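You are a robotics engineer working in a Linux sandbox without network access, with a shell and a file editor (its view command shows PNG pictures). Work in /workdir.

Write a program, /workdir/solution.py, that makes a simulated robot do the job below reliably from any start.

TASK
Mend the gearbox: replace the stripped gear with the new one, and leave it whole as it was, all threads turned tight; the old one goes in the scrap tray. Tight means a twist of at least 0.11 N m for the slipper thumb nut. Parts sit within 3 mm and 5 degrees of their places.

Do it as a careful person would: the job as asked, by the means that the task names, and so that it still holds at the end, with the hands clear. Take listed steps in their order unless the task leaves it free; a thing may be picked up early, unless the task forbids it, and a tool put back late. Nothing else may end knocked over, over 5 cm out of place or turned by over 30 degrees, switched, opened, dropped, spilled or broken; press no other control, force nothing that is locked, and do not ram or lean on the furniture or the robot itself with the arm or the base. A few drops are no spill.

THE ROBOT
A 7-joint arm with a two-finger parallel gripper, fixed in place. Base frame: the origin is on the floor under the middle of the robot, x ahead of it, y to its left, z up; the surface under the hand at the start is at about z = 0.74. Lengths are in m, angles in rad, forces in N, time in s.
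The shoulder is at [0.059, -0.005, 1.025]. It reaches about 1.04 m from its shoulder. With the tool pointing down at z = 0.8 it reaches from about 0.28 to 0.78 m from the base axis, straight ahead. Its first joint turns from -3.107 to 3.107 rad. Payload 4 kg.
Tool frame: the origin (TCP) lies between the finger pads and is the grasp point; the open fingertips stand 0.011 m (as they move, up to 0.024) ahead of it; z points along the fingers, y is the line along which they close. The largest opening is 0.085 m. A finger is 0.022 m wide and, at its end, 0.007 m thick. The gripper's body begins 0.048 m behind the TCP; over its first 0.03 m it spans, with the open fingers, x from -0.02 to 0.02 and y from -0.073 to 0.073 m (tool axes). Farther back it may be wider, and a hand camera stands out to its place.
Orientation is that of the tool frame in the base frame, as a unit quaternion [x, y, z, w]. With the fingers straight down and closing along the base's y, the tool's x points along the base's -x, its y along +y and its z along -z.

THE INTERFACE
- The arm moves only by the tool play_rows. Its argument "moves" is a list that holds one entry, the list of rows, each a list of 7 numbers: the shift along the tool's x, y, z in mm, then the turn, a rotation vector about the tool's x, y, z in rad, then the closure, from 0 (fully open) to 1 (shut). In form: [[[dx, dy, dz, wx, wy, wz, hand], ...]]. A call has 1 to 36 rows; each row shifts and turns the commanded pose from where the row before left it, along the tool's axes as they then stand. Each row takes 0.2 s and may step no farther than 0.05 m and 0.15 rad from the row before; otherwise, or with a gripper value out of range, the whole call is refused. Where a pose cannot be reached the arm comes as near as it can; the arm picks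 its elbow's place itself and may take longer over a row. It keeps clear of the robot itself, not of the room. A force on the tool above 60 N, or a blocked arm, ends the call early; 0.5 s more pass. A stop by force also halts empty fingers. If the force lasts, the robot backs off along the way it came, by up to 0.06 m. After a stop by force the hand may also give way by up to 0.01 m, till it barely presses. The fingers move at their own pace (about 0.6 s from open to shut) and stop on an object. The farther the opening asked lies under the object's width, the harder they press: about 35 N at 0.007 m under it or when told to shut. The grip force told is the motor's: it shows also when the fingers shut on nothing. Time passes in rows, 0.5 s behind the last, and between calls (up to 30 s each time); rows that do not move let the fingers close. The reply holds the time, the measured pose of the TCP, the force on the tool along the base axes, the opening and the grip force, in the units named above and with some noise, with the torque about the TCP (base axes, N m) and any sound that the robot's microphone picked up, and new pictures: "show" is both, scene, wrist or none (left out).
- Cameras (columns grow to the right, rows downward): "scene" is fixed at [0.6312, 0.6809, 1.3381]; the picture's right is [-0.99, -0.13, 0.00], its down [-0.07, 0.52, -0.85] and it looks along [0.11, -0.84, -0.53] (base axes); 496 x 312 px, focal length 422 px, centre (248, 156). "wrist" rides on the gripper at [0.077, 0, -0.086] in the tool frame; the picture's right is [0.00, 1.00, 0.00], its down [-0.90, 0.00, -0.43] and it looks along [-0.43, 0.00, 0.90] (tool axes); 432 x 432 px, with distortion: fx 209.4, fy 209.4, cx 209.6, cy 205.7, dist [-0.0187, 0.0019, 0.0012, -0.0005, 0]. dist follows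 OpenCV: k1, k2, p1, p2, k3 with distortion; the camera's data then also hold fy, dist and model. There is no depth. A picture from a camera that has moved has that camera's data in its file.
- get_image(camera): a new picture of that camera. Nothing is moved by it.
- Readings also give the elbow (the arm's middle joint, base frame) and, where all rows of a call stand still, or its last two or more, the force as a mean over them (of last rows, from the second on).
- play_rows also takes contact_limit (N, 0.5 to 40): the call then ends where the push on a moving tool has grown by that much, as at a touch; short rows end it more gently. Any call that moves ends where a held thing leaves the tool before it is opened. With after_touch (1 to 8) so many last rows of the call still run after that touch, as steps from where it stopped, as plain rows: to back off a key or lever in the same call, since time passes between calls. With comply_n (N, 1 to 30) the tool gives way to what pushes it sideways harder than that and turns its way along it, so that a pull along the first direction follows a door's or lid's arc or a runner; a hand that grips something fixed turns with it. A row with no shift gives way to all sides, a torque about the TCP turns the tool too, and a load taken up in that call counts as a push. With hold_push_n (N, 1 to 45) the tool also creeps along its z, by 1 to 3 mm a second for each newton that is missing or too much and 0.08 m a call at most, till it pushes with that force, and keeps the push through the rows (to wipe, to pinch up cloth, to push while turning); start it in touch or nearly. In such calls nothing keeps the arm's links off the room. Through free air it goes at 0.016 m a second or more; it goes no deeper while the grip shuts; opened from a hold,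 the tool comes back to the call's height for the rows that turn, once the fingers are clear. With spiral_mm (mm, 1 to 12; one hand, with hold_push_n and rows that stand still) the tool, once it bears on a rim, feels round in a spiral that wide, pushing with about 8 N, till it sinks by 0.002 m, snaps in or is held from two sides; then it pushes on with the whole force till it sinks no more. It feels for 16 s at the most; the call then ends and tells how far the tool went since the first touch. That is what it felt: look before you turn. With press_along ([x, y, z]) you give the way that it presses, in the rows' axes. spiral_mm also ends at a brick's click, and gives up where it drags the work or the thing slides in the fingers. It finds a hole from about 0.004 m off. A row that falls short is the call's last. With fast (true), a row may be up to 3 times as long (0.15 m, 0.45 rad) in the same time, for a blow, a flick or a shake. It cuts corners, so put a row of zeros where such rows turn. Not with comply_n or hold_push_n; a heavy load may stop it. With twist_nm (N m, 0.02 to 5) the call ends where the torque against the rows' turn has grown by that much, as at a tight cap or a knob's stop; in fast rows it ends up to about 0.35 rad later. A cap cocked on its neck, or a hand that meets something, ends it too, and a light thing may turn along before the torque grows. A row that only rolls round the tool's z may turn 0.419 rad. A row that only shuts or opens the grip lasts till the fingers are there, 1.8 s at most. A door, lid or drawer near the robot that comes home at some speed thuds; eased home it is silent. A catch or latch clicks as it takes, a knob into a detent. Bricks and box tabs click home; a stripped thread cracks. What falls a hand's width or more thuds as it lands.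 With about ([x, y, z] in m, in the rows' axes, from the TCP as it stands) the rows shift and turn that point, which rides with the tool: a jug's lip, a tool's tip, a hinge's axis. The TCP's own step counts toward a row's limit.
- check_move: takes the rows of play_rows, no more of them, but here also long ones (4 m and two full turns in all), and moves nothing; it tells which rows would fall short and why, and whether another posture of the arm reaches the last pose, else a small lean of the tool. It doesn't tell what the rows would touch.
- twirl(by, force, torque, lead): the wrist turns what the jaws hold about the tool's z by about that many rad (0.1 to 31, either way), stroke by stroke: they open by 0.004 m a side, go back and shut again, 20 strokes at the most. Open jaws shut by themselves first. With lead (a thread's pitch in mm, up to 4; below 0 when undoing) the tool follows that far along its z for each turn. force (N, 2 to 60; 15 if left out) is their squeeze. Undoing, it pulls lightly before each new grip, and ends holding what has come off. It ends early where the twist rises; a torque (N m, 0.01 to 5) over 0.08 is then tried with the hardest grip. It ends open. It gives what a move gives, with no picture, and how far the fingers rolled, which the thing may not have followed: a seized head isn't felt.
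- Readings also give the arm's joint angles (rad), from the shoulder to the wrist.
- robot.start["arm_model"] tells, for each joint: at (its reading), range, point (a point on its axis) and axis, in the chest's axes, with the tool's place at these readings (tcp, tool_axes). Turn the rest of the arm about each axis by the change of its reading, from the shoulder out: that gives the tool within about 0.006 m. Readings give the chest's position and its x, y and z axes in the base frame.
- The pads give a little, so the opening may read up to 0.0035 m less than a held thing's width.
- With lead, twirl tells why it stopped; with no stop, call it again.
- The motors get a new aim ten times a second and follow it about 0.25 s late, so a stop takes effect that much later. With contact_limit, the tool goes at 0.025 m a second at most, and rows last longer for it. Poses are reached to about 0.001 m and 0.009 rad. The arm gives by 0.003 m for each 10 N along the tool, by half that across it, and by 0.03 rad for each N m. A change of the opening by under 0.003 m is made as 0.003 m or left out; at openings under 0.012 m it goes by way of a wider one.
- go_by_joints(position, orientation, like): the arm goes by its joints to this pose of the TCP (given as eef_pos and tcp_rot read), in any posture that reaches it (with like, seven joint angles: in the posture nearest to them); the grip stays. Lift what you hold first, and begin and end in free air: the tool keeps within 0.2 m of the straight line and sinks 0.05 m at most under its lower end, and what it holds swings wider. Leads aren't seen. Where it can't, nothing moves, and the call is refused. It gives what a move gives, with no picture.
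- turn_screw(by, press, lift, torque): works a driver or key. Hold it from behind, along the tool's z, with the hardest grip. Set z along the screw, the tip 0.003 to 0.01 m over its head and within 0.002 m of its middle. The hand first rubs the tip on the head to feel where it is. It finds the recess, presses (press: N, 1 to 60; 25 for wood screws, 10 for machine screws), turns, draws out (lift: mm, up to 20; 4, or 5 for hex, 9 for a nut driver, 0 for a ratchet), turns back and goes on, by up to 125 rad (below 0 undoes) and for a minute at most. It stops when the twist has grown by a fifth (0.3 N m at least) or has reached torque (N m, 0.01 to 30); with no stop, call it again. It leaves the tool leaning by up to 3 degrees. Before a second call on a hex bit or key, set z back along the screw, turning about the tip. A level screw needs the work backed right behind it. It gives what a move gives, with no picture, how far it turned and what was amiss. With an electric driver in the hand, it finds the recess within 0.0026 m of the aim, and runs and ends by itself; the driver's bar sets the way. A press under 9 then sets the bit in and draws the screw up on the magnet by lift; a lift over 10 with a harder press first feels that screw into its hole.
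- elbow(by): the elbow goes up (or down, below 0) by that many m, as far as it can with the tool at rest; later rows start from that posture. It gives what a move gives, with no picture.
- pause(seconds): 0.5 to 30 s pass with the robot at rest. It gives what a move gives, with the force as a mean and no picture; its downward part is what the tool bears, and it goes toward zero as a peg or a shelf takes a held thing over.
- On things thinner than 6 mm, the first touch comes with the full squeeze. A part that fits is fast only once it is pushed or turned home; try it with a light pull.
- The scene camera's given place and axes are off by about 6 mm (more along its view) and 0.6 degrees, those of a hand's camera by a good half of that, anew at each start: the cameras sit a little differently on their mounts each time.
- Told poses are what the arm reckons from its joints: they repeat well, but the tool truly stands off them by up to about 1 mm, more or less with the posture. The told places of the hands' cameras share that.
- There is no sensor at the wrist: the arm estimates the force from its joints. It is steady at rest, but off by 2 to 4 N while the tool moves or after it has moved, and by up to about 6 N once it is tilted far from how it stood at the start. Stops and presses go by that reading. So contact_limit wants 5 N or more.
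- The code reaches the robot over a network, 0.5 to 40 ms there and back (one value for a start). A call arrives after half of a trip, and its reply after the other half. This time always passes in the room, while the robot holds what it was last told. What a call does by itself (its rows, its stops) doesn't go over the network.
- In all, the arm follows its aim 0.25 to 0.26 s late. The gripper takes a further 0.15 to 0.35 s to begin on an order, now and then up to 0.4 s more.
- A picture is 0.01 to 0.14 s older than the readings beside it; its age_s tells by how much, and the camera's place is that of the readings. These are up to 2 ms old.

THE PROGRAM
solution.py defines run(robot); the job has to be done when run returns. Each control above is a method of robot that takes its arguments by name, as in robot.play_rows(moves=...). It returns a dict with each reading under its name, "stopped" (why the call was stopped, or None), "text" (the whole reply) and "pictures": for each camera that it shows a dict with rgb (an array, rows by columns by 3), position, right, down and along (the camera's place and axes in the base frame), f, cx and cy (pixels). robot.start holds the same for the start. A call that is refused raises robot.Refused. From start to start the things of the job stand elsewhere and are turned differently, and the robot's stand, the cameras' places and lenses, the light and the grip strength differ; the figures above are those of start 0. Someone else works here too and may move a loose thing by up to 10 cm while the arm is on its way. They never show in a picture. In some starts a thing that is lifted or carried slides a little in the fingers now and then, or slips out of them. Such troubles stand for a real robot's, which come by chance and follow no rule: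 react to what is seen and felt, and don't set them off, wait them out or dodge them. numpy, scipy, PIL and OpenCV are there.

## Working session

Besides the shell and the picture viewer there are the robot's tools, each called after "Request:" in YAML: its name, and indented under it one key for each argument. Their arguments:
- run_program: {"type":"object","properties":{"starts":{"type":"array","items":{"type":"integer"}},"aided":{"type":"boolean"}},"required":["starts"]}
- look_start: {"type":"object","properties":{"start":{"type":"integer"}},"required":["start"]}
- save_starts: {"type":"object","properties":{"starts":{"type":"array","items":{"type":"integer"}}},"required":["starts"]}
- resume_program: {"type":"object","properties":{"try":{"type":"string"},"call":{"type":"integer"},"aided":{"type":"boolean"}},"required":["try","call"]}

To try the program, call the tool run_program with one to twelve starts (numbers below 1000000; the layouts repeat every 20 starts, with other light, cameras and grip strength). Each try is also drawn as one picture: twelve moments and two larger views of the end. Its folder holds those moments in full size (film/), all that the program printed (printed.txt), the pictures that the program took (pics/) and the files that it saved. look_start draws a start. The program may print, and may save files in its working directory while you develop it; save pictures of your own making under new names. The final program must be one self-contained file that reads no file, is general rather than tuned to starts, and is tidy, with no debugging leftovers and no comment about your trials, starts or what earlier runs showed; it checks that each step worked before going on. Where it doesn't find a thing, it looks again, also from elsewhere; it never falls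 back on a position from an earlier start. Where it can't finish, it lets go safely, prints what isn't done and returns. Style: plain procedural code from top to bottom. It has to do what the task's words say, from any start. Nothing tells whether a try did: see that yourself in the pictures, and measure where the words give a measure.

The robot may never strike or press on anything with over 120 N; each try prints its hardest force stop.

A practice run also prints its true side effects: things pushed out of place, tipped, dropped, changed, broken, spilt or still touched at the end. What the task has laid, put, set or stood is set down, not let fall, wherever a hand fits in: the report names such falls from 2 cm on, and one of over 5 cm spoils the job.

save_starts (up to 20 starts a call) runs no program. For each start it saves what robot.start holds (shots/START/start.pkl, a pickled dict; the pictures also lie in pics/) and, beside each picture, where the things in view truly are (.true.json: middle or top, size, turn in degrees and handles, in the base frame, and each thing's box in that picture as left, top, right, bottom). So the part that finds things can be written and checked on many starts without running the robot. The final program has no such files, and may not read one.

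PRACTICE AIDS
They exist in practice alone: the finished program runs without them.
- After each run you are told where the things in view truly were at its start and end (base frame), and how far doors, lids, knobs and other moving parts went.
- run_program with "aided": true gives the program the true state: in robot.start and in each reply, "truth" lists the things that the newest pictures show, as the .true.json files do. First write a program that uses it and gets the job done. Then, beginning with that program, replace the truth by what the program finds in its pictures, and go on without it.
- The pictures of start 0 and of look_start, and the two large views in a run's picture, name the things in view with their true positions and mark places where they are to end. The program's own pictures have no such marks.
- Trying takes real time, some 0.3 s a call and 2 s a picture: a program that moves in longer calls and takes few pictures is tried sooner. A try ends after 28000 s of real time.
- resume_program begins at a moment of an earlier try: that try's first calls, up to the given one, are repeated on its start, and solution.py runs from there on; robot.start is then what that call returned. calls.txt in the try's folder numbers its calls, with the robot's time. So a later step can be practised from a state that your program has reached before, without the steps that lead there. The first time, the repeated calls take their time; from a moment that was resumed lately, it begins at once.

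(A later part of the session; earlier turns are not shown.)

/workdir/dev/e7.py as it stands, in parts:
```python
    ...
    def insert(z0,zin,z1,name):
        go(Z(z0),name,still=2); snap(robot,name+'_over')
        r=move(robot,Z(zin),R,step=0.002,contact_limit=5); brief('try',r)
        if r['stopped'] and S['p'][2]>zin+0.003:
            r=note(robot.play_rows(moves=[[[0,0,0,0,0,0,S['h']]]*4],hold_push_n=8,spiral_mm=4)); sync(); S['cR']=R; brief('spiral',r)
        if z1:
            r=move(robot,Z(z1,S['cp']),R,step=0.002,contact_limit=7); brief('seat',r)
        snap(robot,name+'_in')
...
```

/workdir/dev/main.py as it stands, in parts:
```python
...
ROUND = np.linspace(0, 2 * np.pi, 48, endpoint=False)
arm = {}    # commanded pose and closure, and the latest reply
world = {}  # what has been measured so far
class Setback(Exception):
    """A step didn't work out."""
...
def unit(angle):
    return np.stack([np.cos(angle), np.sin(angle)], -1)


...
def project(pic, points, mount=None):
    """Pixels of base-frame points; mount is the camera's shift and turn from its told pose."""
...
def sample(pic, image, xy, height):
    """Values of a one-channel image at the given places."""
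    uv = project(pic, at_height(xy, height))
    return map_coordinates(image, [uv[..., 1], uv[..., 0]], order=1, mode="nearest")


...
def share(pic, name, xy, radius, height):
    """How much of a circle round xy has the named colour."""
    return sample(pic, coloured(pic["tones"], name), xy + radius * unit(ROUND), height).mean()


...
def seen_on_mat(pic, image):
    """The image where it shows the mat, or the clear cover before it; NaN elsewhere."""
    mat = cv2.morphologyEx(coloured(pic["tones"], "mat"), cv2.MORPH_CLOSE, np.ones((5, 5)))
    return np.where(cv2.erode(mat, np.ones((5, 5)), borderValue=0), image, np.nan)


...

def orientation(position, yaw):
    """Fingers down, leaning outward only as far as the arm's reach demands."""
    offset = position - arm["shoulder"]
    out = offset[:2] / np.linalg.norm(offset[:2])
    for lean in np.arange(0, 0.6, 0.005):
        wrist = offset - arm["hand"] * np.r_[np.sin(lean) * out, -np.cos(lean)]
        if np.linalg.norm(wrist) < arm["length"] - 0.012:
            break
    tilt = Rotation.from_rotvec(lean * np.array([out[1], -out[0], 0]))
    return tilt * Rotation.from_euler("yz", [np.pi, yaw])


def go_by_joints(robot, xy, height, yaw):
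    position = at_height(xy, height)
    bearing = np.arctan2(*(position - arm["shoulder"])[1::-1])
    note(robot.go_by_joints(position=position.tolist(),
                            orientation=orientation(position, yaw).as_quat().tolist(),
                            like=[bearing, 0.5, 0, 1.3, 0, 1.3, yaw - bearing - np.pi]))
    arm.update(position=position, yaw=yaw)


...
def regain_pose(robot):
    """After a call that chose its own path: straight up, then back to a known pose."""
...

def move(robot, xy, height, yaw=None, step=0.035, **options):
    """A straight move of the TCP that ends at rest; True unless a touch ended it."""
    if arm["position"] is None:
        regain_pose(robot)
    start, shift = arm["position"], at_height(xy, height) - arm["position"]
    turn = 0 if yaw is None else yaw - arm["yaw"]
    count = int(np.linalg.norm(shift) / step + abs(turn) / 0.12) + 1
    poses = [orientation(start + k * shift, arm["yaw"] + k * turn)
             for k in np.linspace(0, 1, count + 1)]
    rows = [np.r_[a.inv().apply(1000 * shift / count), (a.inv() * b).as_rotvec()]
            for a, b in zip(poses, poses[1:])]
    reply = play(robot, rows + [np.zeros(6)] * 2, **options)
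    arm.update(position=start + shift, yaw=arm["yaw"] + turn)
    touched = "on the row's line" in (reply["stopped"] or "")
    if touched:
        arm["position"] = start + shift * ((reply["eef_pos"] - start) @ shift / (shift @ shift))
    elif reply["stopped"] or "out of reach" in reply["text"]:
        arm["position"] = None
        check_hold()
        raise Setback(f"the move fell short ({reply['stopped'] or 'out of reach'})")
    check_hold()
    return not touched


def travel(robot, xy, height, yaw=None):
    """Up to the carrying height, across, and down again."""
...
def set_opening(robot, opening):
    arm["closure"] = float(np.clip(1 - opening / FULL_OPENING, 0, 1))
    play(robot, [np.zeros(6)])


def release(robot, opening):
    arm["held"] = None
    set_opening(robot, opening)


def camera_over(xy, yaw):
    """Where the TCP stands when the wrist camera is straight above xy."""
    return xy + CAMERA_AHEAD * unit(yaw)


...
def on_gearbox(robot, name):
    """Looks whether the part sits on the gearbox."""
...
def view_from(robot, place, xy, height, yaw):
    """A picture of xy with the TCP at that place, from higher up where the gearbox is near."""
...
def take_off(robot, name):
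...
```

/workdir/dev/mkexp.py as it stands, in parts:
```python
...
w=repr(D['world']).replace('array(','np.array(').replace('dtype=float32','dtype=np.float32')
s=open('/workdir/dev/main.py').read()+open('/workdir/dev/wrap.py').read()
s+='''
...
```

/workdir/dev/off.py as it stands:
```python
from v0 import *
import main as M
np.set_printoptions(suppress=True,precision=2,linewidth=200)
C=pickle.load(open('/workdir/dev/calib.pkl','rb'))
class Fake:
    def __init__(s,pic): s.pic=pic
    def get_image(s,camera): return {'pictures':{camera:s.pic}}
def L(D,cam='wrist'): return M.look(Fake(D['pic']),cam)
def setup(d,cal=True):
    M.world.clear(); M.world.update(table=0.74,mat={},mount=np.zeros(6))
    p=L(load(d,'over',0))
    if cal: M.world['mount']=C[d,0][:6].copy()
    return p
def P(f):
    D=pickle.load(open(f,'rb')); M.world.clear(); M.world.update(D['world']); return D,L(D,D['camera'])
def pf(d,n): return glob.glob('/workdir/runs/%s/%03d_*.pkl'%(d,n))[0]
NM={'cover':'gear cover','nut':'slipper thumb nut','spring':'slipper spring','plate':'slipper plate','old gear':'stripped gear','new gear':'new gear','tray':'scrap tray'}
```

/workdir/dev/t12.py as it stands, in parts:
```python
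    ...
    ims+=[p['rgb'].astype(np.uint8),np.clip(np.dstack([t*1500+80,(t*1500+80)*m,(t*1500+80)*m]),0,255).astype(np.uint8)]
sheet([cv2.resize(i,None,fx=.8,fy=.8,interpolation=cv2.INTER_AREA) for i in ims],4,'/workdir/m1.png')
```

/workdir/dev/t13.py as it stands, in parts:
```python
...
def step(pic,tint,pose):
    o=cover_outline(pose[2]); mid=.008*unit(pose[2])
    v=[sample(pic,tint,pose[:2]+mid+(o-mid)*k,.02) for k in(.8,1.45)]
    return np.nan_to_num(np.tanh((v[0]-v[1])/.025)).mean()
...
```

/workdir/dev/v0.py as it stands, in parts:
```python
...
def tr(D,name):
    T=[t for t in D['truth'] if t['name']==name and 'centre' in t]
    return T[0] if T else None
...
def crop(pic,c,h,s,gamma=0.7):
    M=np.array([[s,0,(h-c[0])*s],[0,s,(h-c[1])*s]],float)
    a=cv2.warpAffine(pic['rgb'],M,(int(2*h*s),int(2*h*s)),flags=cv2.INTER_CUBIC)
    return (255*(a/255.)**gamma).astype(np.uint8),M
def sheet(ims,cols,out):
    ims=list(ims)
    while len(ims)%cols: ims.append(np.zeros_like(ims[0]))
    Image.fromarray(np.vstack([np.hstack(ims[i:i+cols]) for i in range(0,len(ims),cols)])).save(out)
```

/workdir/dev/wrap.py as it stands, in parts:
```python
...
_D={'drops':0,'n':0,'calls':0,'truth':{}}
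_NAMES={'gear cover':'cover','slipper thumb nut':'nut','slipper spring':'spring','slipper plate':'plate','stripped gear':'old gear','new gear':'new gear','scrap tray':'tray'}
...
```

```bash
cd /workdir; python3 - <<'E'
s=open('dev/main.py').read()
s=s.replace('''def orientation(position, yaw):
    """Fingers down, leaning outward only as far as the arm's reach demands."""''','''def orientation(position, yaw, pitch=0.0):
    """Fingers down or pitched camera side up, leaning outward as far as the reach demands."""''')
s=s.replace('''Rotation.from_euler("yz", [np.pi, yaw])''','''Rotation.from_euler("yz", [np.pi + pitch, yaw])''')
s=s.replace('''    arm.update(position=position, yaw=yaw)
''','''    arm.update(position=position, yaw=yaw, pitch=0.0)
''')
s=s.replace('''def move(robot, xy, height, yaw=None, step=0.035, **options):''','''def move(robot, xy, height, yaw=None, pitch=None, step=0.035, **options):''')
s=s.replace('''    count = int(np.linalg.norm(shift) / step + abs(turn) / 0.12) + 1
    poses = [orientation(start + k * shift, arm["yaw"] + k * turn)
''','''    swing = 0 if pitch is None else pitch - arm["pitch"]
    count = int(np.linalg.norm(shift) / step + (abs(turn) + 2 * abs(swing)) / 0.12) + 1
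    poses = [orientation(start + k * shift, arm["yaw"] + k * turn, arm["pitch"] + k * swing)
''')
s=s.replace('''    arm.update(position=start + shift, yaw=arm["yaw"] + turn)
''','''    arm.update(position=start + shift, yaw=arm["yaw"] + turn, pitch=arm["pitch"] + swing)
''')
s=s.replace('''    if arm["position"] is None:
        regain_pose(robot)
    here = arm["position"][:2]''','''    if arm["position"] is None or arm["pitch"]:
        regain_pose(robot)
    here = arm["position"][:2]''')
open('dev/main.py','w').write(s)
E
cat > dev/x5.py <<'E'
def truth(robot,name):
    for cam in ('wrist','scene'):
        t=[t for t in robot.get_image(camera=cam)['truth'] if 'centre' in t and _NAMES.get(t['name'])==name]
        if t: return t[0]
def handle(robot,name,step):
    world['blocked']=[]; _D['part']=name
    if step.__name__!='park': raise Setback('end')
    rng=_D['rng']
    on_gearbox(robot,name); take_off(robot,name)
    b={'cover':-0.55,'nut':-0.15,'spring':0.2,'plate':0.55}[name]; r=rng.uniform(.42,.46)
    xy=r*unit(b); yaw=b+np.pi/2
    try:
        travel(robot,xy,0.15,yaw)
        p=rng.uniform(1.0,1.5) if name!='plate' else 1.55
        move(robot,xy,0.12,pitch=p)
        J=np.round(arm['reply']['joint angles'],2)
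        move(robot,xy,{'cover':rng.uniform(.06,.1),'plate':.11}.get(name,rng.uniform(.04,.06)))
    except Setback as e: print(name,e,arm['reply']['text'][-300:]); return
    release(robot,0.06)
    move(robot,xy,0.15,pitch=0)
    t=truth(robot,name); print(name,round(p,2),J,t and (t['centre'],t['yaw'],t['tilt'],t['size'],t['foot_top_z']))
    if not t or t['centre'][2]<.7: return
    c=np.array(t['centre'][:2])+rng.normal(0,.002,2)
    if np.linalg.norm(c)<.3: return
    h=0.11 if name=='cover' else 0.085
    set_opening(robot,.085)
    try:
        view_from(robot,camera_over(c,np.pi/2),c,h,np.pi/2)
        for yaw in (np.pi/2,np.pi,1.5*np.pi): view_from(robot,c,c,h,yaw)
    except Setback as e: print(name,e)
    world['places'][name]=c
E
cat dev/main.py dev/wrap.py dev/x5.py > solution.py
```

```text
(no output)
```

Request:
run_program:
  starts: [60,61]
  aided: true

```text
start 60: the program ran to its end; ended at 494 s after 163 calls; force stops 0; side effects: none; picture: runs/020_start60/film.png
truly, at the start (base frame, m): new gear middle [0.725, 0.155, 0.761], turned -90.0 degrees; slipper plate middle [0.74, 0.0, 0.823], turned -90.0 degrees; slipper thumb nut middle [0.74, 0.0, 0.847], turned -90.0 degrees; gear cover middle [0.74, -0.008, 0.828], turned -90.0 degrees; stripped gear middle [0.74, 0.0, 0.815], turned -90.0 degrees; scrap tray top [0.73, -0.185, 0.744], turned -90.0 degrees
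truly, at the end (base frame, m): new gear middle [0.725, 0.155, 0.761], turned -90.0 degrees; slipper plate middle [0.416, 0.154, 0.746], turned 126.0 degrees; slipper spring middle [0.414, 0.092, 0.746], turned -164.0 degrees; slipper thumb nut middle [0.448, -0.097, 0.745], turned 127.0 degrees; gear cover middle [0.369, -0.233, 0.769], turned 78.0 degrees; stripped gear middle [0.74, 0.0, 0.815], turned -90.0 degrees; scrap tray top [0.73, -0.185, 0.744], turned -90.0 degrees
cover 1.38 [ 0.4   1.16  0.54  1.73  0.63  1.27 -2.56] ([0.369, -0.233, 0.769], 78.0, 114, [0.069, 0.054, 0.054], [0.723, 0.816])
nut 1.02 [ 0.95  1.05  0.88  1.79  0.22  1.   -2.1 ] ([0.448, -0.097, 0.745], 127.0, 0, [0.02, 0.02, 0.01], [0.74, 0.75])
spring 1.31 [ 1.23  1.11  0.51  1.74  0.55  1.3  -2.56] ([0.414, 0.092, 0.746], -164.0, 90, [0.013, 0.012, 0.013], [0.738, 0.754])
plate 1.55 [ 1.43  1.26  0.24  1.53  0.74  1.66 -2.73] ([0.416, 0.154, 0.746], 126.0, 180, [0.032, 0.032, 0.011], [0.74, 0.751])
Stopped: end. Not done: scrap the old gear, put on the new gear, put on the plate, put on the spring, put on the nut, put on the cover

start 61: the program ran to its end; ended at 497 s after 163 calls; force stops 0; side effects: none; picture: runs/020_start61/film.png
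truly, at the start (base frame, m): new gear middle [0.625, 0.055, 0.761], turned -90.0 degrees; slipper plate middle [0.64, -0.1, 0.823], turned -90.0 degrees; slipper spring middle [0.64, -0.1, 0.835], turned -90.0 degrees; slipper thumb nut middle [0.64, -0.1, 0.847], turned -90.0 degrees; gear cover middle [0.64, -0.108, 0.828], turned -90.0 degrees; stripped gear middle [0.64, -0.1, 0.815], turned -90.0 degrees; scrap tray top [0.63, -0.285, 0.744], turned -90.0 degrees
truly, at the end (base frame, m): new gear middle [0.625, 0.055, 0.761], turned -90.0 degrees; slipper plate middle [0.389, 0.182, 0.745], turned -28.0 degrees; slipper spring middle [0.44, 0.069, 0.746], turned 12.0 degrees; slipper thumb nut middle [0.448, -0.097, 0.745], turned 127.0 degrees; gear cover middle [0.353, -0.219, 0.769], turned 77.0 degrees; stripped gear middle [0.64, -0.1, 0.815], turned -90.0 degrees; scrap tray top [0.63, -0.285, 0.744], turned -90.0 degrees
cover 1.3 [ 0.45  1.11  0.58  1.82  0.57  1.18 -2.54] ([0.353, -0.219, 0.769], 77.0, 114, [0.069, 0.054, 0.054], [0.723, 0.816])
nut 1.05 [ 0.7   0.93  0.44  1.77  0.6   1.16 -2.49] ([0.448, -0.097, 0.745], 127.0, 0, [0.02, 0.02, 0.01], [0.74, 0.75])
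spring 1.46 [ 1.02  1.18  0.21  1.61  0.78  1.57 -2.75] ([0.44, 0.069, 0.746], 12.0, 90, [0.013, 0.012, 0.013], [0.738, 0.754])
plate 1.55 [ 1.36  1.24  0.14  1.54  0.8   1.71 -2.8 ] ([0.389, 0.182, 0.745], -28.0, 0, [0.032, 0.032, 0.011], [0.74, 0.751])
Stopped: end. Not done: scrap the old gear, put on the new gear, put on the plate, put on the spring, put on the nut, put on the cover
```

```bash
cd /workdir; ls runs/020_start60/*.pkl | sed 's/.*\///' | tr '\n' ' '; cat > dev/t17.py <<'E'
import sys; sys.path.insert(0,'/workdir/dev')
from off import *
ims=[]
for d in sys.argv[2:]:
  for name in sys.argv[1].split(','):
    for f in sorted(glob.glob('/workdir/runs/%s/*view_from_%s.pkl'%(d,name))):
        D,p=P(f); t=tr(D,NM[name])
        if not t: continue
        c=M.project(p,np.array(t['centre'])); h={'cover':60,'nut':24,'spring':16,'plate':30}[name]
        a,_=crop(D['pic'],c,h,150/h,0.7); a=np.ascontiguousarray(a); cv2.putText(a,'%s %s'%(t['yaw'],t['tilt']),(4,14),0,.5,(255,255,0),1); ims.append(a)
sheet(ims,4,'/workdir/m1.png')
E
python3 dev/t17.py cover,spring,plate 020_start60
```

```text
000_survey-find_gearbox_.pkl 001_survey-find_gearbox_.pkl 002_survey-calibrate_.pkl 003_survey-calibrate_.pkl 004_survey-calibrate_.pkl 005_survey-calibrate_.pkl 006_survey-calibrate_.pkl 007_survey-calibrate_.pkl 008_survey-calibrate_.pkl 009_survey-calibrate_.pkl 010_on_gearbox_cover.pkl 011_truth_cover.pkl 012_view_from_cover.pkl 013_view_from_cover.pkl 014_view_from_cover.pkl 015_view_from_cover.pkl 016_on_gearbox_nut.pkl 017_truth_nut.pkl 018_view_from_nut.pkl 019_view_from_nut.pkl 020_view_from_nut.pkl 021_view_from_nut.pkl 022_on_gearbox_spring.pkl 023_truth_spring.pkl 024_view_from_spring.pkl 025_view_from_spring.pkl 026_view_from_spring.pkl 027_view_from_spring.pkl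 028_on_gearbox_plate.pkl 029_truth_plate.pkl 030_view_from_plate.pkl 031_view_from_plate.pkl 032_view_from_plate.pkl 033_view_from_plate.pkl 
```

View /workdir/m1.png

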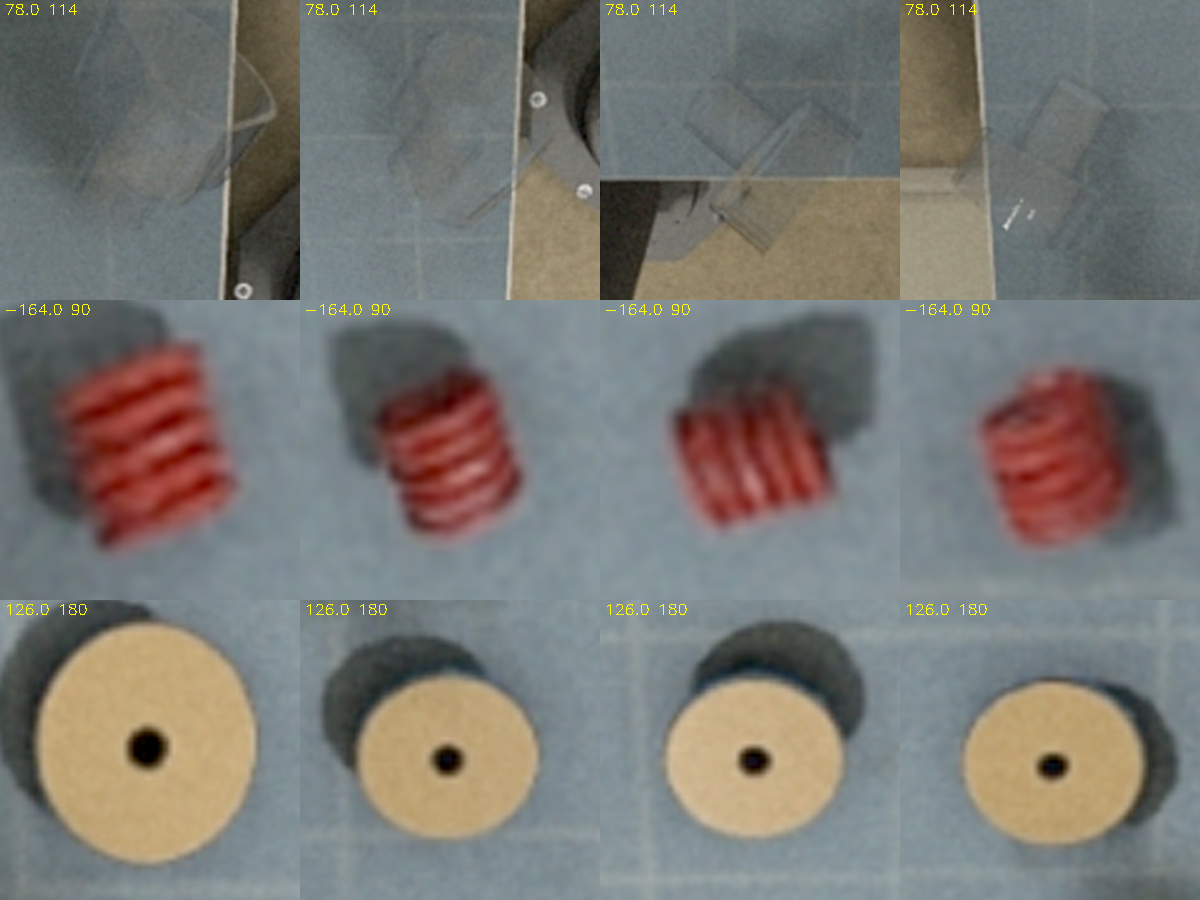

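```bash
cd /workdir; python3 - <<'E'
s=open('dev/x5.py').read()
s=s.replace("    on_gearbox(robot,name); take_off(robot,name)\n","    y0=world['yaw']\n    if name=='cover': world['yaw']=rng.uniform(.6,3.6)\n    on_gearbox(robot,name); take_off(robot,name); world['yaw']=y0\n")
s=s.replace("r=rng.uniform(.42,.46)","r=max(.42,world['shaft'][0]-.22)")
s=s.replace("{'cover':-0.55,'nut':-0.15,'spring':0.2,'plate':0.55}","{'cover':-0.45,'nut':-0.1,'spring':0.2,'plate':0.5}")
s=s.replace("p=rng.uniform(1.0,1.5) if name!='plate' else 1.55","p=rng.uniform(1.0,1.5) if name in('cover','spring') else rng.uniform(1.3,1.6)")
s=s.replace("{'cover':rng.uniform(.06,.1),'plate':.11}.get(name,rng.uniform(.04,.06))","{'cover':rng.uniform(.06,.12),'plate':rng.uniform(.065,.11)}.get(name,rng.uniform(.055,.07))")
s=s.replace("print(name,round(p,2),J,t and (t['centre'],t['yaw'],t['tilt'],t['size'],t['foot_top_z']))","print(name,t and (t['centre'][2],t['tilt']),end='; ')")
s=s.replace("raise Setback('end')","raise SystemError")
s+='''
def _run(robot,_r=_run):
    try: _r(robot)
    except SystemError: pass
'''
open('dev/x5.py','w').write(s)
E
cat dev/main.py dev/wrap.py dev/x5.py > solution.py
```

```text
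(no output)
```

Request:
run_program:
  starts: [62,63,64,65,66,67,69,70,71,72,73,75]
  aided: true

```text
start 62: the program ran to its end; ended at 492 s after 159 calls; force stops 0; side effects: none; picture: runs/021_start62/film.png
truly, at the start (base frame, m): new gear middle [0.575, 0.055, 0.761], turned -90.0 degrees; slipper plate middle [0.59, -0.1, 0.823], turned -90.0 degrees; slipper thumb nut middle [0.59, -0.1, 0.847], turned -90.0 degrees; gear cover middle [0.59, -0.108, 0.828], turned -90.0 degrees; stripped gear middle [0.59, -0.1, 0.815], turned -90.0 degrees; scrap tray top [0.58, -0.285, 0.744], turned -90.0 degrees; scrap tray middle [0.58, -0.285, 0.754], turned -90.0 degrees
truly, at the end (base frame, m): new gear middle [0.575, 0.055, 0.761], turned -90.0 degrees; slipper plate middle [0.392, 0.159, 0.745], turned -76.0 degrees; slipper spring middle [0.41, 0.082, 0.746], turned 101.0 degrees; slipper thumb nut middle [0.413, -0.082, 0.745], turned 133.0 degrees; gear cover middle [0.362, -0.18, 0.759], turned 179.0 degrees; stripped gear middle [0.59, -0.1, 0.815], turned -90.0 degrees
cover (0.759, 114); nut (0.745, 0); spring (0.746, 180); plate (0.745, 0);

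start 63: the program ran to its end; ended at 497 s after 161 calls; force stops 0; side effects: none; picture: runs/021_start63/film.png
truly, at the start (base frame, m): new gear middle [0.725, 0.105, 0.761], turned -90.0 degrees; slipper plate middle [0.74, -0.05, 0.823], turned -90.0 degrees; slipper thumb nut middle [0.74, -0.05, 0.847], turned -90.0 degrees; gear cover middle [0.74, -0.058, 0.828], turned -90.0 degrees; stripped gear middle [0.74, -0.05, 0.815], turned -90.0 degrees; scrap tray top [0.73, -0.235, 0.744], turned -90.0 degrees
truly, at the end (base frame, m): new gear middle [0.725, 0.105, 0.761], turned -90.0 degrees; slipper plate middle [0.475, 0.208, 0.745], turned -63.0 degrees; slipper spring middle [0.499, 0.081, 0.746], turned -175.0 degrees; slipper thumb nut middle [0.516, -0.053, 0.745], turned -142.0 degrees; stripped gear middle [0.74, -0.05, 0.815], turned -90.0 degrees; scrap tray top [0.73, -0.235, 0.744], turned -90.0 degrees
cover (0.759, 114); nut (0.745, 180); spring (0.746, 90); plate (0.745, 0);

start 64: the program ran to its end; ended at 461 s after 141 calls; force stops 0; side effects: none; picture: runs/021_start64/film.png
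truly, at the start (base frame, m): new gear middle [0.725, 0.155, 0.761], turned -90.0 degrees; slipper plate middle [0.74, 0.0, 0.823], turned -90.0 degrees; slipper thumb nut middle [0.74, 0.0, 0.847], turned -90.0 degrees; gear cover middle [0.74, -0.008, 0.828], turned -90.0 degrees; stripped gear middle [0.74, 0.0, 0.815], turned -90.0 degrees; scrap tray top [0.73, -0.185, 0.744], turned -90.0 degrees
truly, at the end (base frame, m): new gear middle [0.725, 0.155, 0.761], turned -90.0 degrees; slipper plate middle [0.502, 0.207, 0.745], turned -66.0 degrees; slipper spring middle [0.517, 0.062, 0.746], turned -175.0 degrees; slipper thumb nut middle [0.521, -0.049, 0.745], turned -81.0 degrees; stripped gear middle [0.74, 0.0, 0.815], turned -90.0 degrees; scrap tray top [0.73, -0.185, 0.744], turned -90.0 degrees
cover (0.759, 114); nut (0.745, 180); spring (0.746, 90); plate it isn't in the fingers 32]
elbow: [0.264, 0.0899, 1.3822]
joints allow a turn about the tool's z of: [2.443, -5.585]
chest position: [-0.0, 0.0001, 1.0248]
chest axes: [[1.0, 0.0, 0.0], [0.0, 1.0, 0.0], [0.0, 0.0, 1.0]]
heard: thud
stopped in row 22: the held thing left the tool; the commanded pose is now the measured one

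start 65: the program ran to its end; ended at 453 s after 142 calls; force stops 0; side effects: none; picture: runs/021_start65/film.png
truly, at the start (base frame, m): new gear middle [0.625, 0.105, 0.761], turned -90.0 degrees; slipper plate middle [0.64, -0.05, 0.823], turned -90.0 degrees; slipper thumb nut middle [0.64, -0.05, 0.847], turned -90.0 degrees; gear cover middle [0.64, -0.058, 0.828], turned -90.0 degrees; stripped gear middle [0.64, -0.05, 0.815], turned -90.0 degrees; scrap tray top [0.63, -0.235, 0.744], turned -90.0 degrees; scrap tray middle [0.63, -0.235, 0.754], turned -90.0 degrees
truly, at the end (base frame, m): new gear middle [0.625, 0.105, 0.761], turned -90.0 degrees; slipper plate middle [0.391, 0.163, 0.745], turned -62.0 degrees; slipper spring middle [0.41, 0.092, 0.746], turned -77.0 degrees; slipper thumb nut middle [0.416, -0.063, 0.75], turned 174.0 degrees; gear cover middle [0.368, -0.068, 0.759], turned 138.0 degrees; stripped gear middle [0.64, -0.05, 0.815], turned -90.0 degrees
cover it isn't in the fingers  0.897, -1.44]
elbow: [0.1691, -0.051, 1.4282]
joints allow a turn about the tool's z of: [2.793, -5.934]
chest position: [-0.0, 0.0002, 1.0248]
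chest axes: [[1.0, 0.0, 0.0], [0.0, 1.0, 0.0], [0.0, 0.0, 1.0]]
stopped in row 23: the held thing left the tool; the commanded pose is now the measured one
nut (0.75, 90); spring (0.746, 0); plate (0.745, 0);

start 66: the program ran to its end; ended at 495 s after 160 calls; force stops 0; side effects: none; picture: runs/021_start66/film.png
truly, at the start (base frame, m): new gear middle [0.575, 0.205, 0.761], turned -90.0 degrees; slipper plate middle [0.59, 0.05, 0.823], turned -90.0 degrees; slipper thumb nut middle [0.59, 0.05, 0.847], turned -90.0 degrees; gear cover middle [0.59, 0.042, 0.828], turned -90.0 degrees; stripped gear middle [0.59, 0.05, 0.815], turned -90.0 degrees; scrap tray top [0.58, -0.135, 0.744], turned -90.0 degrees
truly, at the end (base frame, m): new gear middle [0.575, 0.205, 0.761], turned -90.0 degrees; slipper plate middle [0.379, 0.196, 0.746], turned -164.0 degrees; slipper spring middle [0.409, 0.088, 0.746], turned 8.0 degrees; slipper thumb nut middle [0.413, -0.08, 0.745], turned 133.0 degrees; stripped gear middle [0.59, 0.05, 0.815], turned -90.0 degrees; scrap tray top [0.58, -0.135, 0.744], turned -90.0 degrees; scrap tray middle [0.58, -0.135, 0.754], turned -90.0 degrees
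cover (0.759, 114); nut (0.745, 0); spring (0.746, 90); plate (0.746, 180);

start 67: the program ran to its end; ended at 449 s after 142 calls; force stops 0; side effects: none; picture: runs/021_start67/film.png
truly, at the start (base frame, m): new gear middle [0.675, 0.155, 0.761], turned -90.0 degrees; slipper plate middle [0.69, 0.0, 0.823], turned -90.0 degrees; slipper spring middle [0.69, 0.0, 0.835], turned -90.0 degrees; slipper thumb nut middle [0.69, 0.0, 0.847], turned -90.0 degrees; gear cover middle [0.69, -0.008, 0.828], turned -90.0 degrees; stripped gear middle [0.69, 0.0, 0.815], turned -90.0 degrees; scrap tray top [0.68, -0.185, 0.744], turned -90.0 degrees; scrap tray middle [0.68, -0.185, 0.754], turned -90.0 degrees
truly, at the end (base frame, m): new gear middle [0.675, 0.155, 0.761], turned -90.0 degrees; slipper plate middle [0.434, 0.186, 0.745], turned -62.0 degrees; slipper spring middle [0.464, 0.103, 0.746], turned 173.0 degrees; slipper thumb nut middle [0.468, -0.049, 0.745], turned -144.0 degrees; gear cover middle [0.492, -0.207, 0.767], turned -97.0 degrees; stripped gear middle [0.69, 0.0, 0.815], turned -90.0 degrees; leaflet middle [0.866, 0.111, 0.873], turned -86.0 degrees
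cover it isn't in the fingers 0.951, -1.435]
elbow: [0.205, -0.069, 1.4141]
joints allow a turn about the tool's z of: [2.618, -5.76]
chest position: [0.0002, 0.0002, 1.0248]
chest axes: [[1.0, 0.0, 0.0], [0.0, 1.0, 0.0], [0.0, 0.0, 1.0]]
stopped in row 20: the held thing left the tool; the commanded pose is now the measured one
nut (0.745, 180); spring (0.746, 90); plate (0.745, 0);

start 69: the program ran to its end; ended at 503 s after 160 calls; force stops 0; side effects: none; picture: runs/021_start69/film.png
truly, at the start (base frame, m): new gear middle [0.725, 0.105, 0.761], turned -90.0 degrees; slipper plate middle [0.74, -0.05, 0.823], turned -90.0 degrees; slipper thumb nut middle [0.74, -0.05, 0.847], turned -90.0 degrees; gear cover middle [0.74, -0.058, 0.828], turned -90.0 degrees; stripped gear middle [0.74, -0.05, 0.815], turned -90.0 degrees; scrap tray top [0.73, -0.235, 0.744], turned -90.0 degrees
truly, at the end (base frame, m): new gear middle [0.725, 0.105, 0.761], turned -90.0 degrees; slipper plate middle [0.479, 0.207, 0.745], turned -62.0 degrees; slipper spring middle [0.511, 0.082, 0.746], turned -172.0 degrees; slipper thumb nut middle [0.517, -0.053, 0.745], turned -146.0 degrees; stripped gear middle [0.74, -0.05, 0.815], turned -90.0 degrees; scrap tray top [0.73, -0.235, 0.744], turned -90.0 degrees
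cover (0.759, 114); nut (0.745, 180); spring (0.746, 90); plate (0.745, 0);

start 70: the program ran to its end; ended at 518 s after 166 calls; force stops 0; side effects: none; picture: runs/021_start70/film.png
truly, at the start (base frame, m): new gear middle [0.575, 0.155, 0.761], turned -90.0 degrees; slipper plate middle [0.59, 0.0, 0.823], turned -90.0 degrees; slipper spring middle [0.59, 0.0, 0.835], turned -90.0 degrees; slipper thumb nut middle [0.59, 0.0, 0.847], turned -90.0 degrees; gear cover middle [0.59, -0.008, 0.828], turned -90.0 degrees; stripped gear middle [0.59, 0.0, 0.815], turned -90.0 degrees; scrap tray top [0.58, -0.185, 0.744], turned -90.0 degrees; scrap tray middle [0.58, -0.185, 0.754], turned -90.0 degrees; leaflet middle [0.797, -0.091, 0.873], turned -75.0 degrees
truly, at the end (base frame, m): new gear middle [0.575, 0.155, 0.761], turned -90.0 degrees; slipper plate middle [0.388, 0.166, 0.745], turned -62.0 degrees; slipper spring middle [0.417, 0.064, 0.746], turned 11.0 degrees; slipper thumb nut middle [0.417, -0.043, 0.745], turned 151.0 degrees; gear cover middle [0.333, -0.239, 0.767], turned -173.0 degrees; stripped gear middle [0.59, 0.0, 0.815], turned -90.0 degrees; scrap tray top [0.58, -0.185, 0.744], turned -90.0 degrees; scrap tray middle [0.58, -0.185, 0.754], turned -90.0 degrees
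cover (0.767, 0); nut (0.745, 180); spring (0.746, 90); plate (0.745, 0);

start 71: the program ran to its end; ended at 492 s after 159 calls; force stops 0; side effects: none; picture: runs/021_start71/film.png
truly, at the start (base frame, m): new gear middle [0.575, 0.055, 0.761], turned -90.0 degrees; slipper plate middle [0.59, -0.1, 0.823], turned -90.0 degrees; slipper thumb nut middle [0.59, -0.1, 0.847], turned -90.0 degrees; gear cover middle [0.59, -0.108, 0.828], turned -90.0 degrees; stripped gear middle [0.59, -0.1, 0.815], turned -90.0 degrees; scrap tray top [0.58, -0.285, 0.744], turned -90.0 degrees
truly, at the end (base frame, m): new gear middle [0.575, 0.055, 0.761], turned -90.0 degrees; slipper plate middle [0.387, 0.165, 0.745], turned -61.0 degrees; slipper spring middle [0.407, 0.094, 0.746], turned 12.0 degrees; slipper thumb nut middle [0.418, -0.036, 0.745], turned -145.0 degrees; gear cover middle [0.377, -0.181, 0.769], turned 86.0 degrees; stripped gear middle [0.59, -0.1, 0.815], turned -90.0 degrees; scrap tray top [0.58, -0.285, 0.744], turned -90.0 degrees
cover (0.769, 114); nut (0.745, 180); spring (0.746, 90); plate (0.745, 0);

start 72: the program ran to its end; ended at 492 s after 161 calls; force stops 0; side effects: none; picture: runs/021_start72/film.png
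truly, at the start (base frame, m): new gear middle [0.675, 0.155, 0.761], turned -90.0 degrees; slipper plate middle [0.69, 0.0, 0.823], turned -90.0 degrees; slipper thumb nut middle [0.69, 0.0, 0.847], turned -90.0 degrees; gear cover middle [0.69, -0.008, 0.828], turned -90.0 degrees; stripped gear middle [0.69, 0.0, 0.815], turned -90.0 degrees; scrap tray top [0.68, -0.185, 0.744], turned -90.0 degrees
truly, at the end (base frame, m): new gear middle [0.675, 0.155, 0.761], turned -90.0 degrees; slipper plate middle [0.435, 0.183, 0.745], turned -61.0 degrees; slipper spring middle [0.459, 0.097, 0.746], turned 1.0 degrees; slipper thumb nut middle [0.467, -0.049, 0.745], turned -144.0 degrees; gear cover middle [0.411, -0.213, 0.759], turned 167.0 degrees; stripped gear middle [0.69, 0.0, 0.815], turned -90.0 degrees; scrap tray top [0.68, -0.185, 0.744], turned -90.0 degrees; scrap tray middle [0.68, -0.185, 0.754], turned -90.0 degrees
cover (0.759, 114); nut (0.745, 180); spring (0.746, 90); plate (0.745, 0);

start 73: the program ran to its end; ended at 511 s after 166 calls; force stops 0; side effects: none; picture: runs/021_start73/film.png
truly, at the start (base frame, m): new gear middle [0.575, 0.205, 0.761], turned -90.0 degrees; slipper plate middle [0.59, 0.05, 0.823], turned -90.0 degrees; slipper thumb nut middle [0.59, 0.05, 0.847], turned -90.0 degrees; gear cover middle [0.59, 0.042, 0.828], turned -90.0 degrees; stripped gear middle [0.59, 0.05, 0.815], turned -90.0 degrees; scrap tray top [0.58, -0.135, 0.744], turned -90.0 degrees; scrap tray middle [0.58, -0.135, 0.754], turned -90.0 degrees; leaflet middle [0.789, -0.069, 0.873], turned -97.0 degrees
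truly, at the end (base frame, m): new gear middle [0.575, 0.205, 0.761], turned -90.0 degrees; slipper plate middle [0.444, 0.136, 0.746], turned 23.0 degrees; slipper spring middle [0.413, 0.096, 0.746], turned -169.0 degrees; slipper thumb nut middle [0.418, -0.042, 0.745], turned 159.0 degrees; stripped gear middle [0.59, 0.049, 0.815], turned -64.0 degrees; scrap tray top [0.58, -0.135, 0.744], turned -90.0 degrees; scrap tray middle [0.58, -0.135, 0.754], turned -90.0 degrees; leaflet middle [0.789, -0.069, 0.873], turned -97.0 degrees
cover (0.759, 114); nut (0.745, 180); spring (0.746, 90); plate (0.746, 180);

start 75: the program ran to its end; ended at 503 s after 161 calls; force stops 0; side effects: none; picture: runs/021_start75/film.png
truly, at the start (base frame, m): new gear middle [0.675, 0.205, 0.761], turned -90.0 degrees; slipper plate middle [0.69, 0.05, 0.823], turned -90.0 degrees; slipper thumb nut middle [0.69, 0.05, 0.847], turned -90.0 degrees; gear cover middle [0.69, 0.042, 0.828], turned -90.0 degrees; stripped gear middle [0.69, 0.05, 0.815], turned -90.0 degrees; scrap tray top [0.68, -0.135, 0.744], turned -90.0 degrees
truly, at the end (base frame, m): new gear middle [0.675, 0.205, 0.761], turned -90.0 degrees; slipper plate middle [0.434, 0.185, 0.745], turned -62.0 degrees; slipper spring middle [0.45, 0.086, 0.746], turned 72.0 degrees; slipper thumb nut middle [0.466, -0.064, 0.75], turned 174.0 degrees; stripped gear middle [0.69, 0.05, 0.815], turned -90.0 degrees; scrap tray top [0.68, -0.135, 0.744], turned -90.0 degrees; scrap tray middle [0.68, -0.135, 0.754], turned -90.0 degrees
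cover (0.759, 114); nut (0.75, 90); spring (0.746, 90); plate (0.745, 0);
```

```bash
cd /workdir; python3 dev/t17.py cover 021_start62 021_start63 021_start71 021_start72
```

```text
(no output)
```

View /workdir/m1.png

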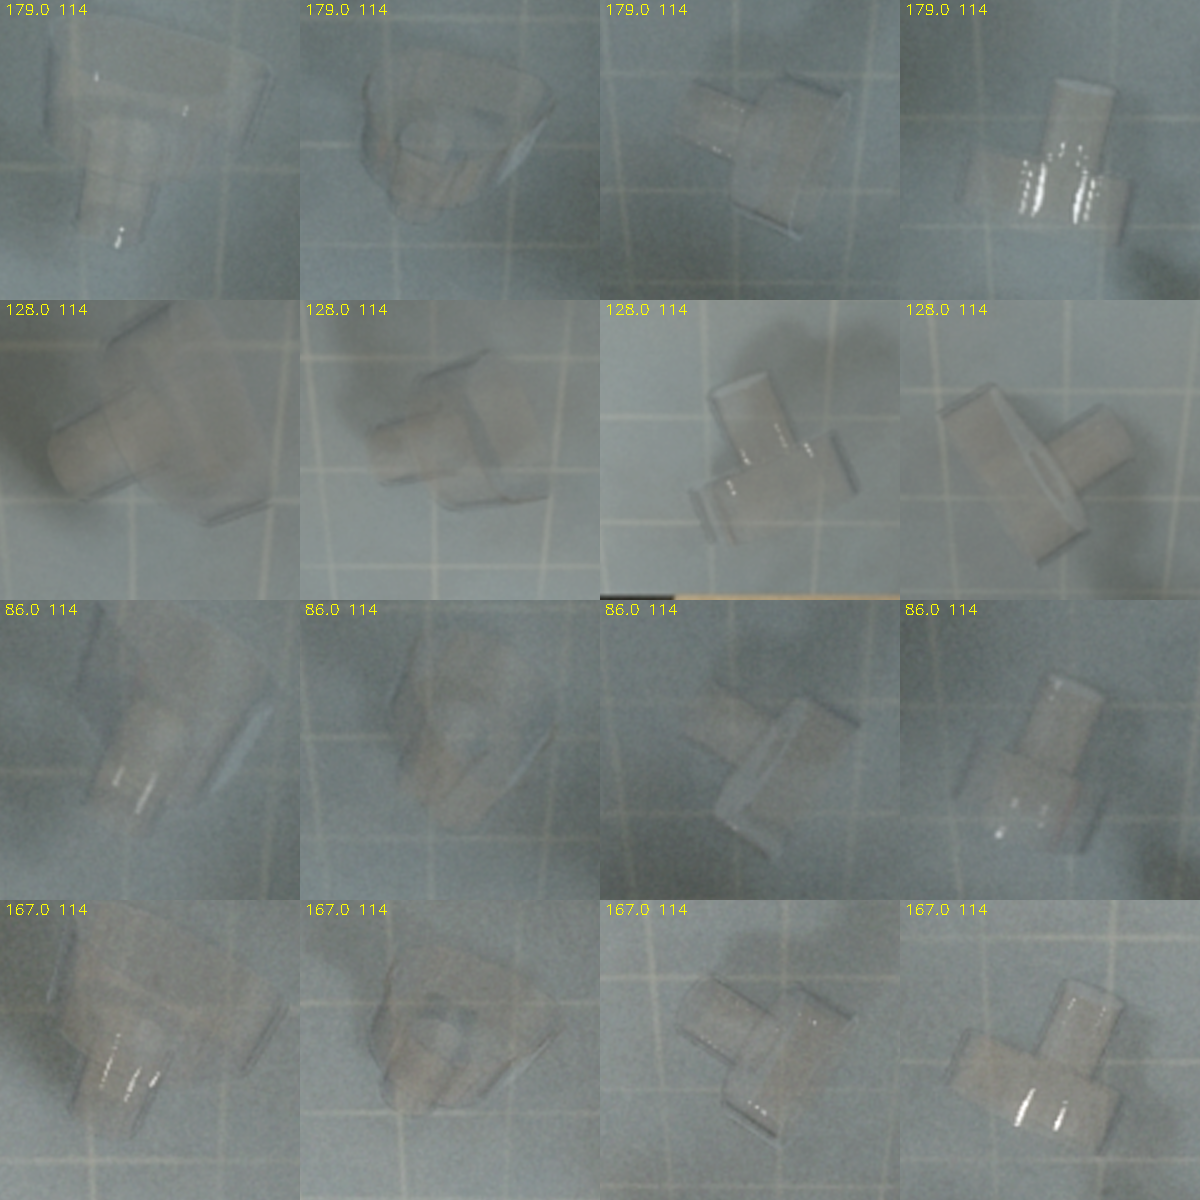

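```bash
cd /workdir; cat > dev/t18.py <<'E'
import sys,time; sys.path.insert(0,'/workdir/dev')
from off import *
from main import *
rows=[]
for d in sorted(glob.glob('/workdir/runs/02[01]_*'))+['/workdir/runs/018_start47']:
    for f in sorted(glob.glob(d+'/*view_from_plate.pkl')):
        D,p=P(f); t=tr(D,NM['plate'])
        if t and t['tilt']==180:
            c=np.array(t['centre'][:2]); print(f[-40:],np.array([np.median(sample(p,p['tones'][...,k],c+.01*unit(ROUND),.011)) for k in range(3)]), [round(share(p,n,c,.01,.011),2) for n in('nut','old gear')])
ims=[];
for d in ['021_start62','021_start63','021_start71','021_start72','021_start70','020_start60']:
    for f in sorted(glob.glob('/workdir/runs/%s/*view_from_cover.pkl'%d)):
        D,p=P(f); t=tr(D,NM['cover'])
        grey = cv2.GaussianBlur(p["tones"] @ np.float32([1, -0.5, 0.07]), (0, 0), 0.8)
        grey = seen_on_mat(p, cv2.morphologyEx(grey, cv2.MORPH_OPEN, np.ones((4, 4))))
        st=np.arange(-.08,.08,.0008); g=np.array(t['centre'][:2])+np.dstack(np.meshgrid(st,st,indexing='ij'))
        a=sample(p,grey,g,.025); a=a-np.nanpercentile(a,30)
        im=np.dstack([np.clip(np.nan_to_num(a)*1500+60,0,255)]*3).astype(np.uint8); im[np.isnan(a)]=(0,0,160); ims.append(im)
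sheet(ims,8,'/workdir/m1.png')
E
python3 dev/t18.py
```

```text
runs/020_start60/030_view_from_plate.pkl [ 0.34 -0.48  0.21] [np.float32(1.0), np.float32(0.0)]
runs/020_start60/031_view_from_plate.pkl [ 0.33 -0.47  0.18] [np.float32(0.87), np.float32(0.0)]
runs/020_start60/032_view_from_plate.pkl [ 0.31 -0.4   0.29] [np.float32(0.0), np.float32(0.0)]
runs/020_start60/033_view_from_plate.pkl [ 0.34 -0.52  0.15] [np.float32(1.0), np.float32(0.0)]
runs/021_start66/030_view_from_plate.pkl [ 0.33 -0.49  0.28] [np.float32(1.0), np.float32(0.0)]
runs/021_start66/031_view_from_plate.pkl [ 0.33 -0.48  0.27] [np.float32(1.0), np.float32(0.0)]
runs/021_start66/032_view_from_plate.pkl [ 0.31 -0.4   0.29] [np.float32(0.0), np.float32(0.0)]
runs/021_start66/033_view_from_plate.pkl [ 0.34 -0.51  0.22] [np.float32(1.0), np.float32(0.0)]
runs/021_start73/030_view_from_plate.pkl [ 0.33 -0.51  0.13] [np.float32(1.0), np.float32(0.0)]
runs/021_start73/031_view_from_plate.pkl [ 0.33 -0.5   0.25] [np.float32(1.0), np.float32(0.0)]
runs/021_start73/032_view_from_plate.pkl [ 0.31 -0.43  0.22] [np.float32(0.24), np.float32(0.0)]
runs/021_start73/033_view_from_plate.pkl [ 0.34 -0.52  0.12] [np.float32(1.0), np.float32(0.0)]
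```

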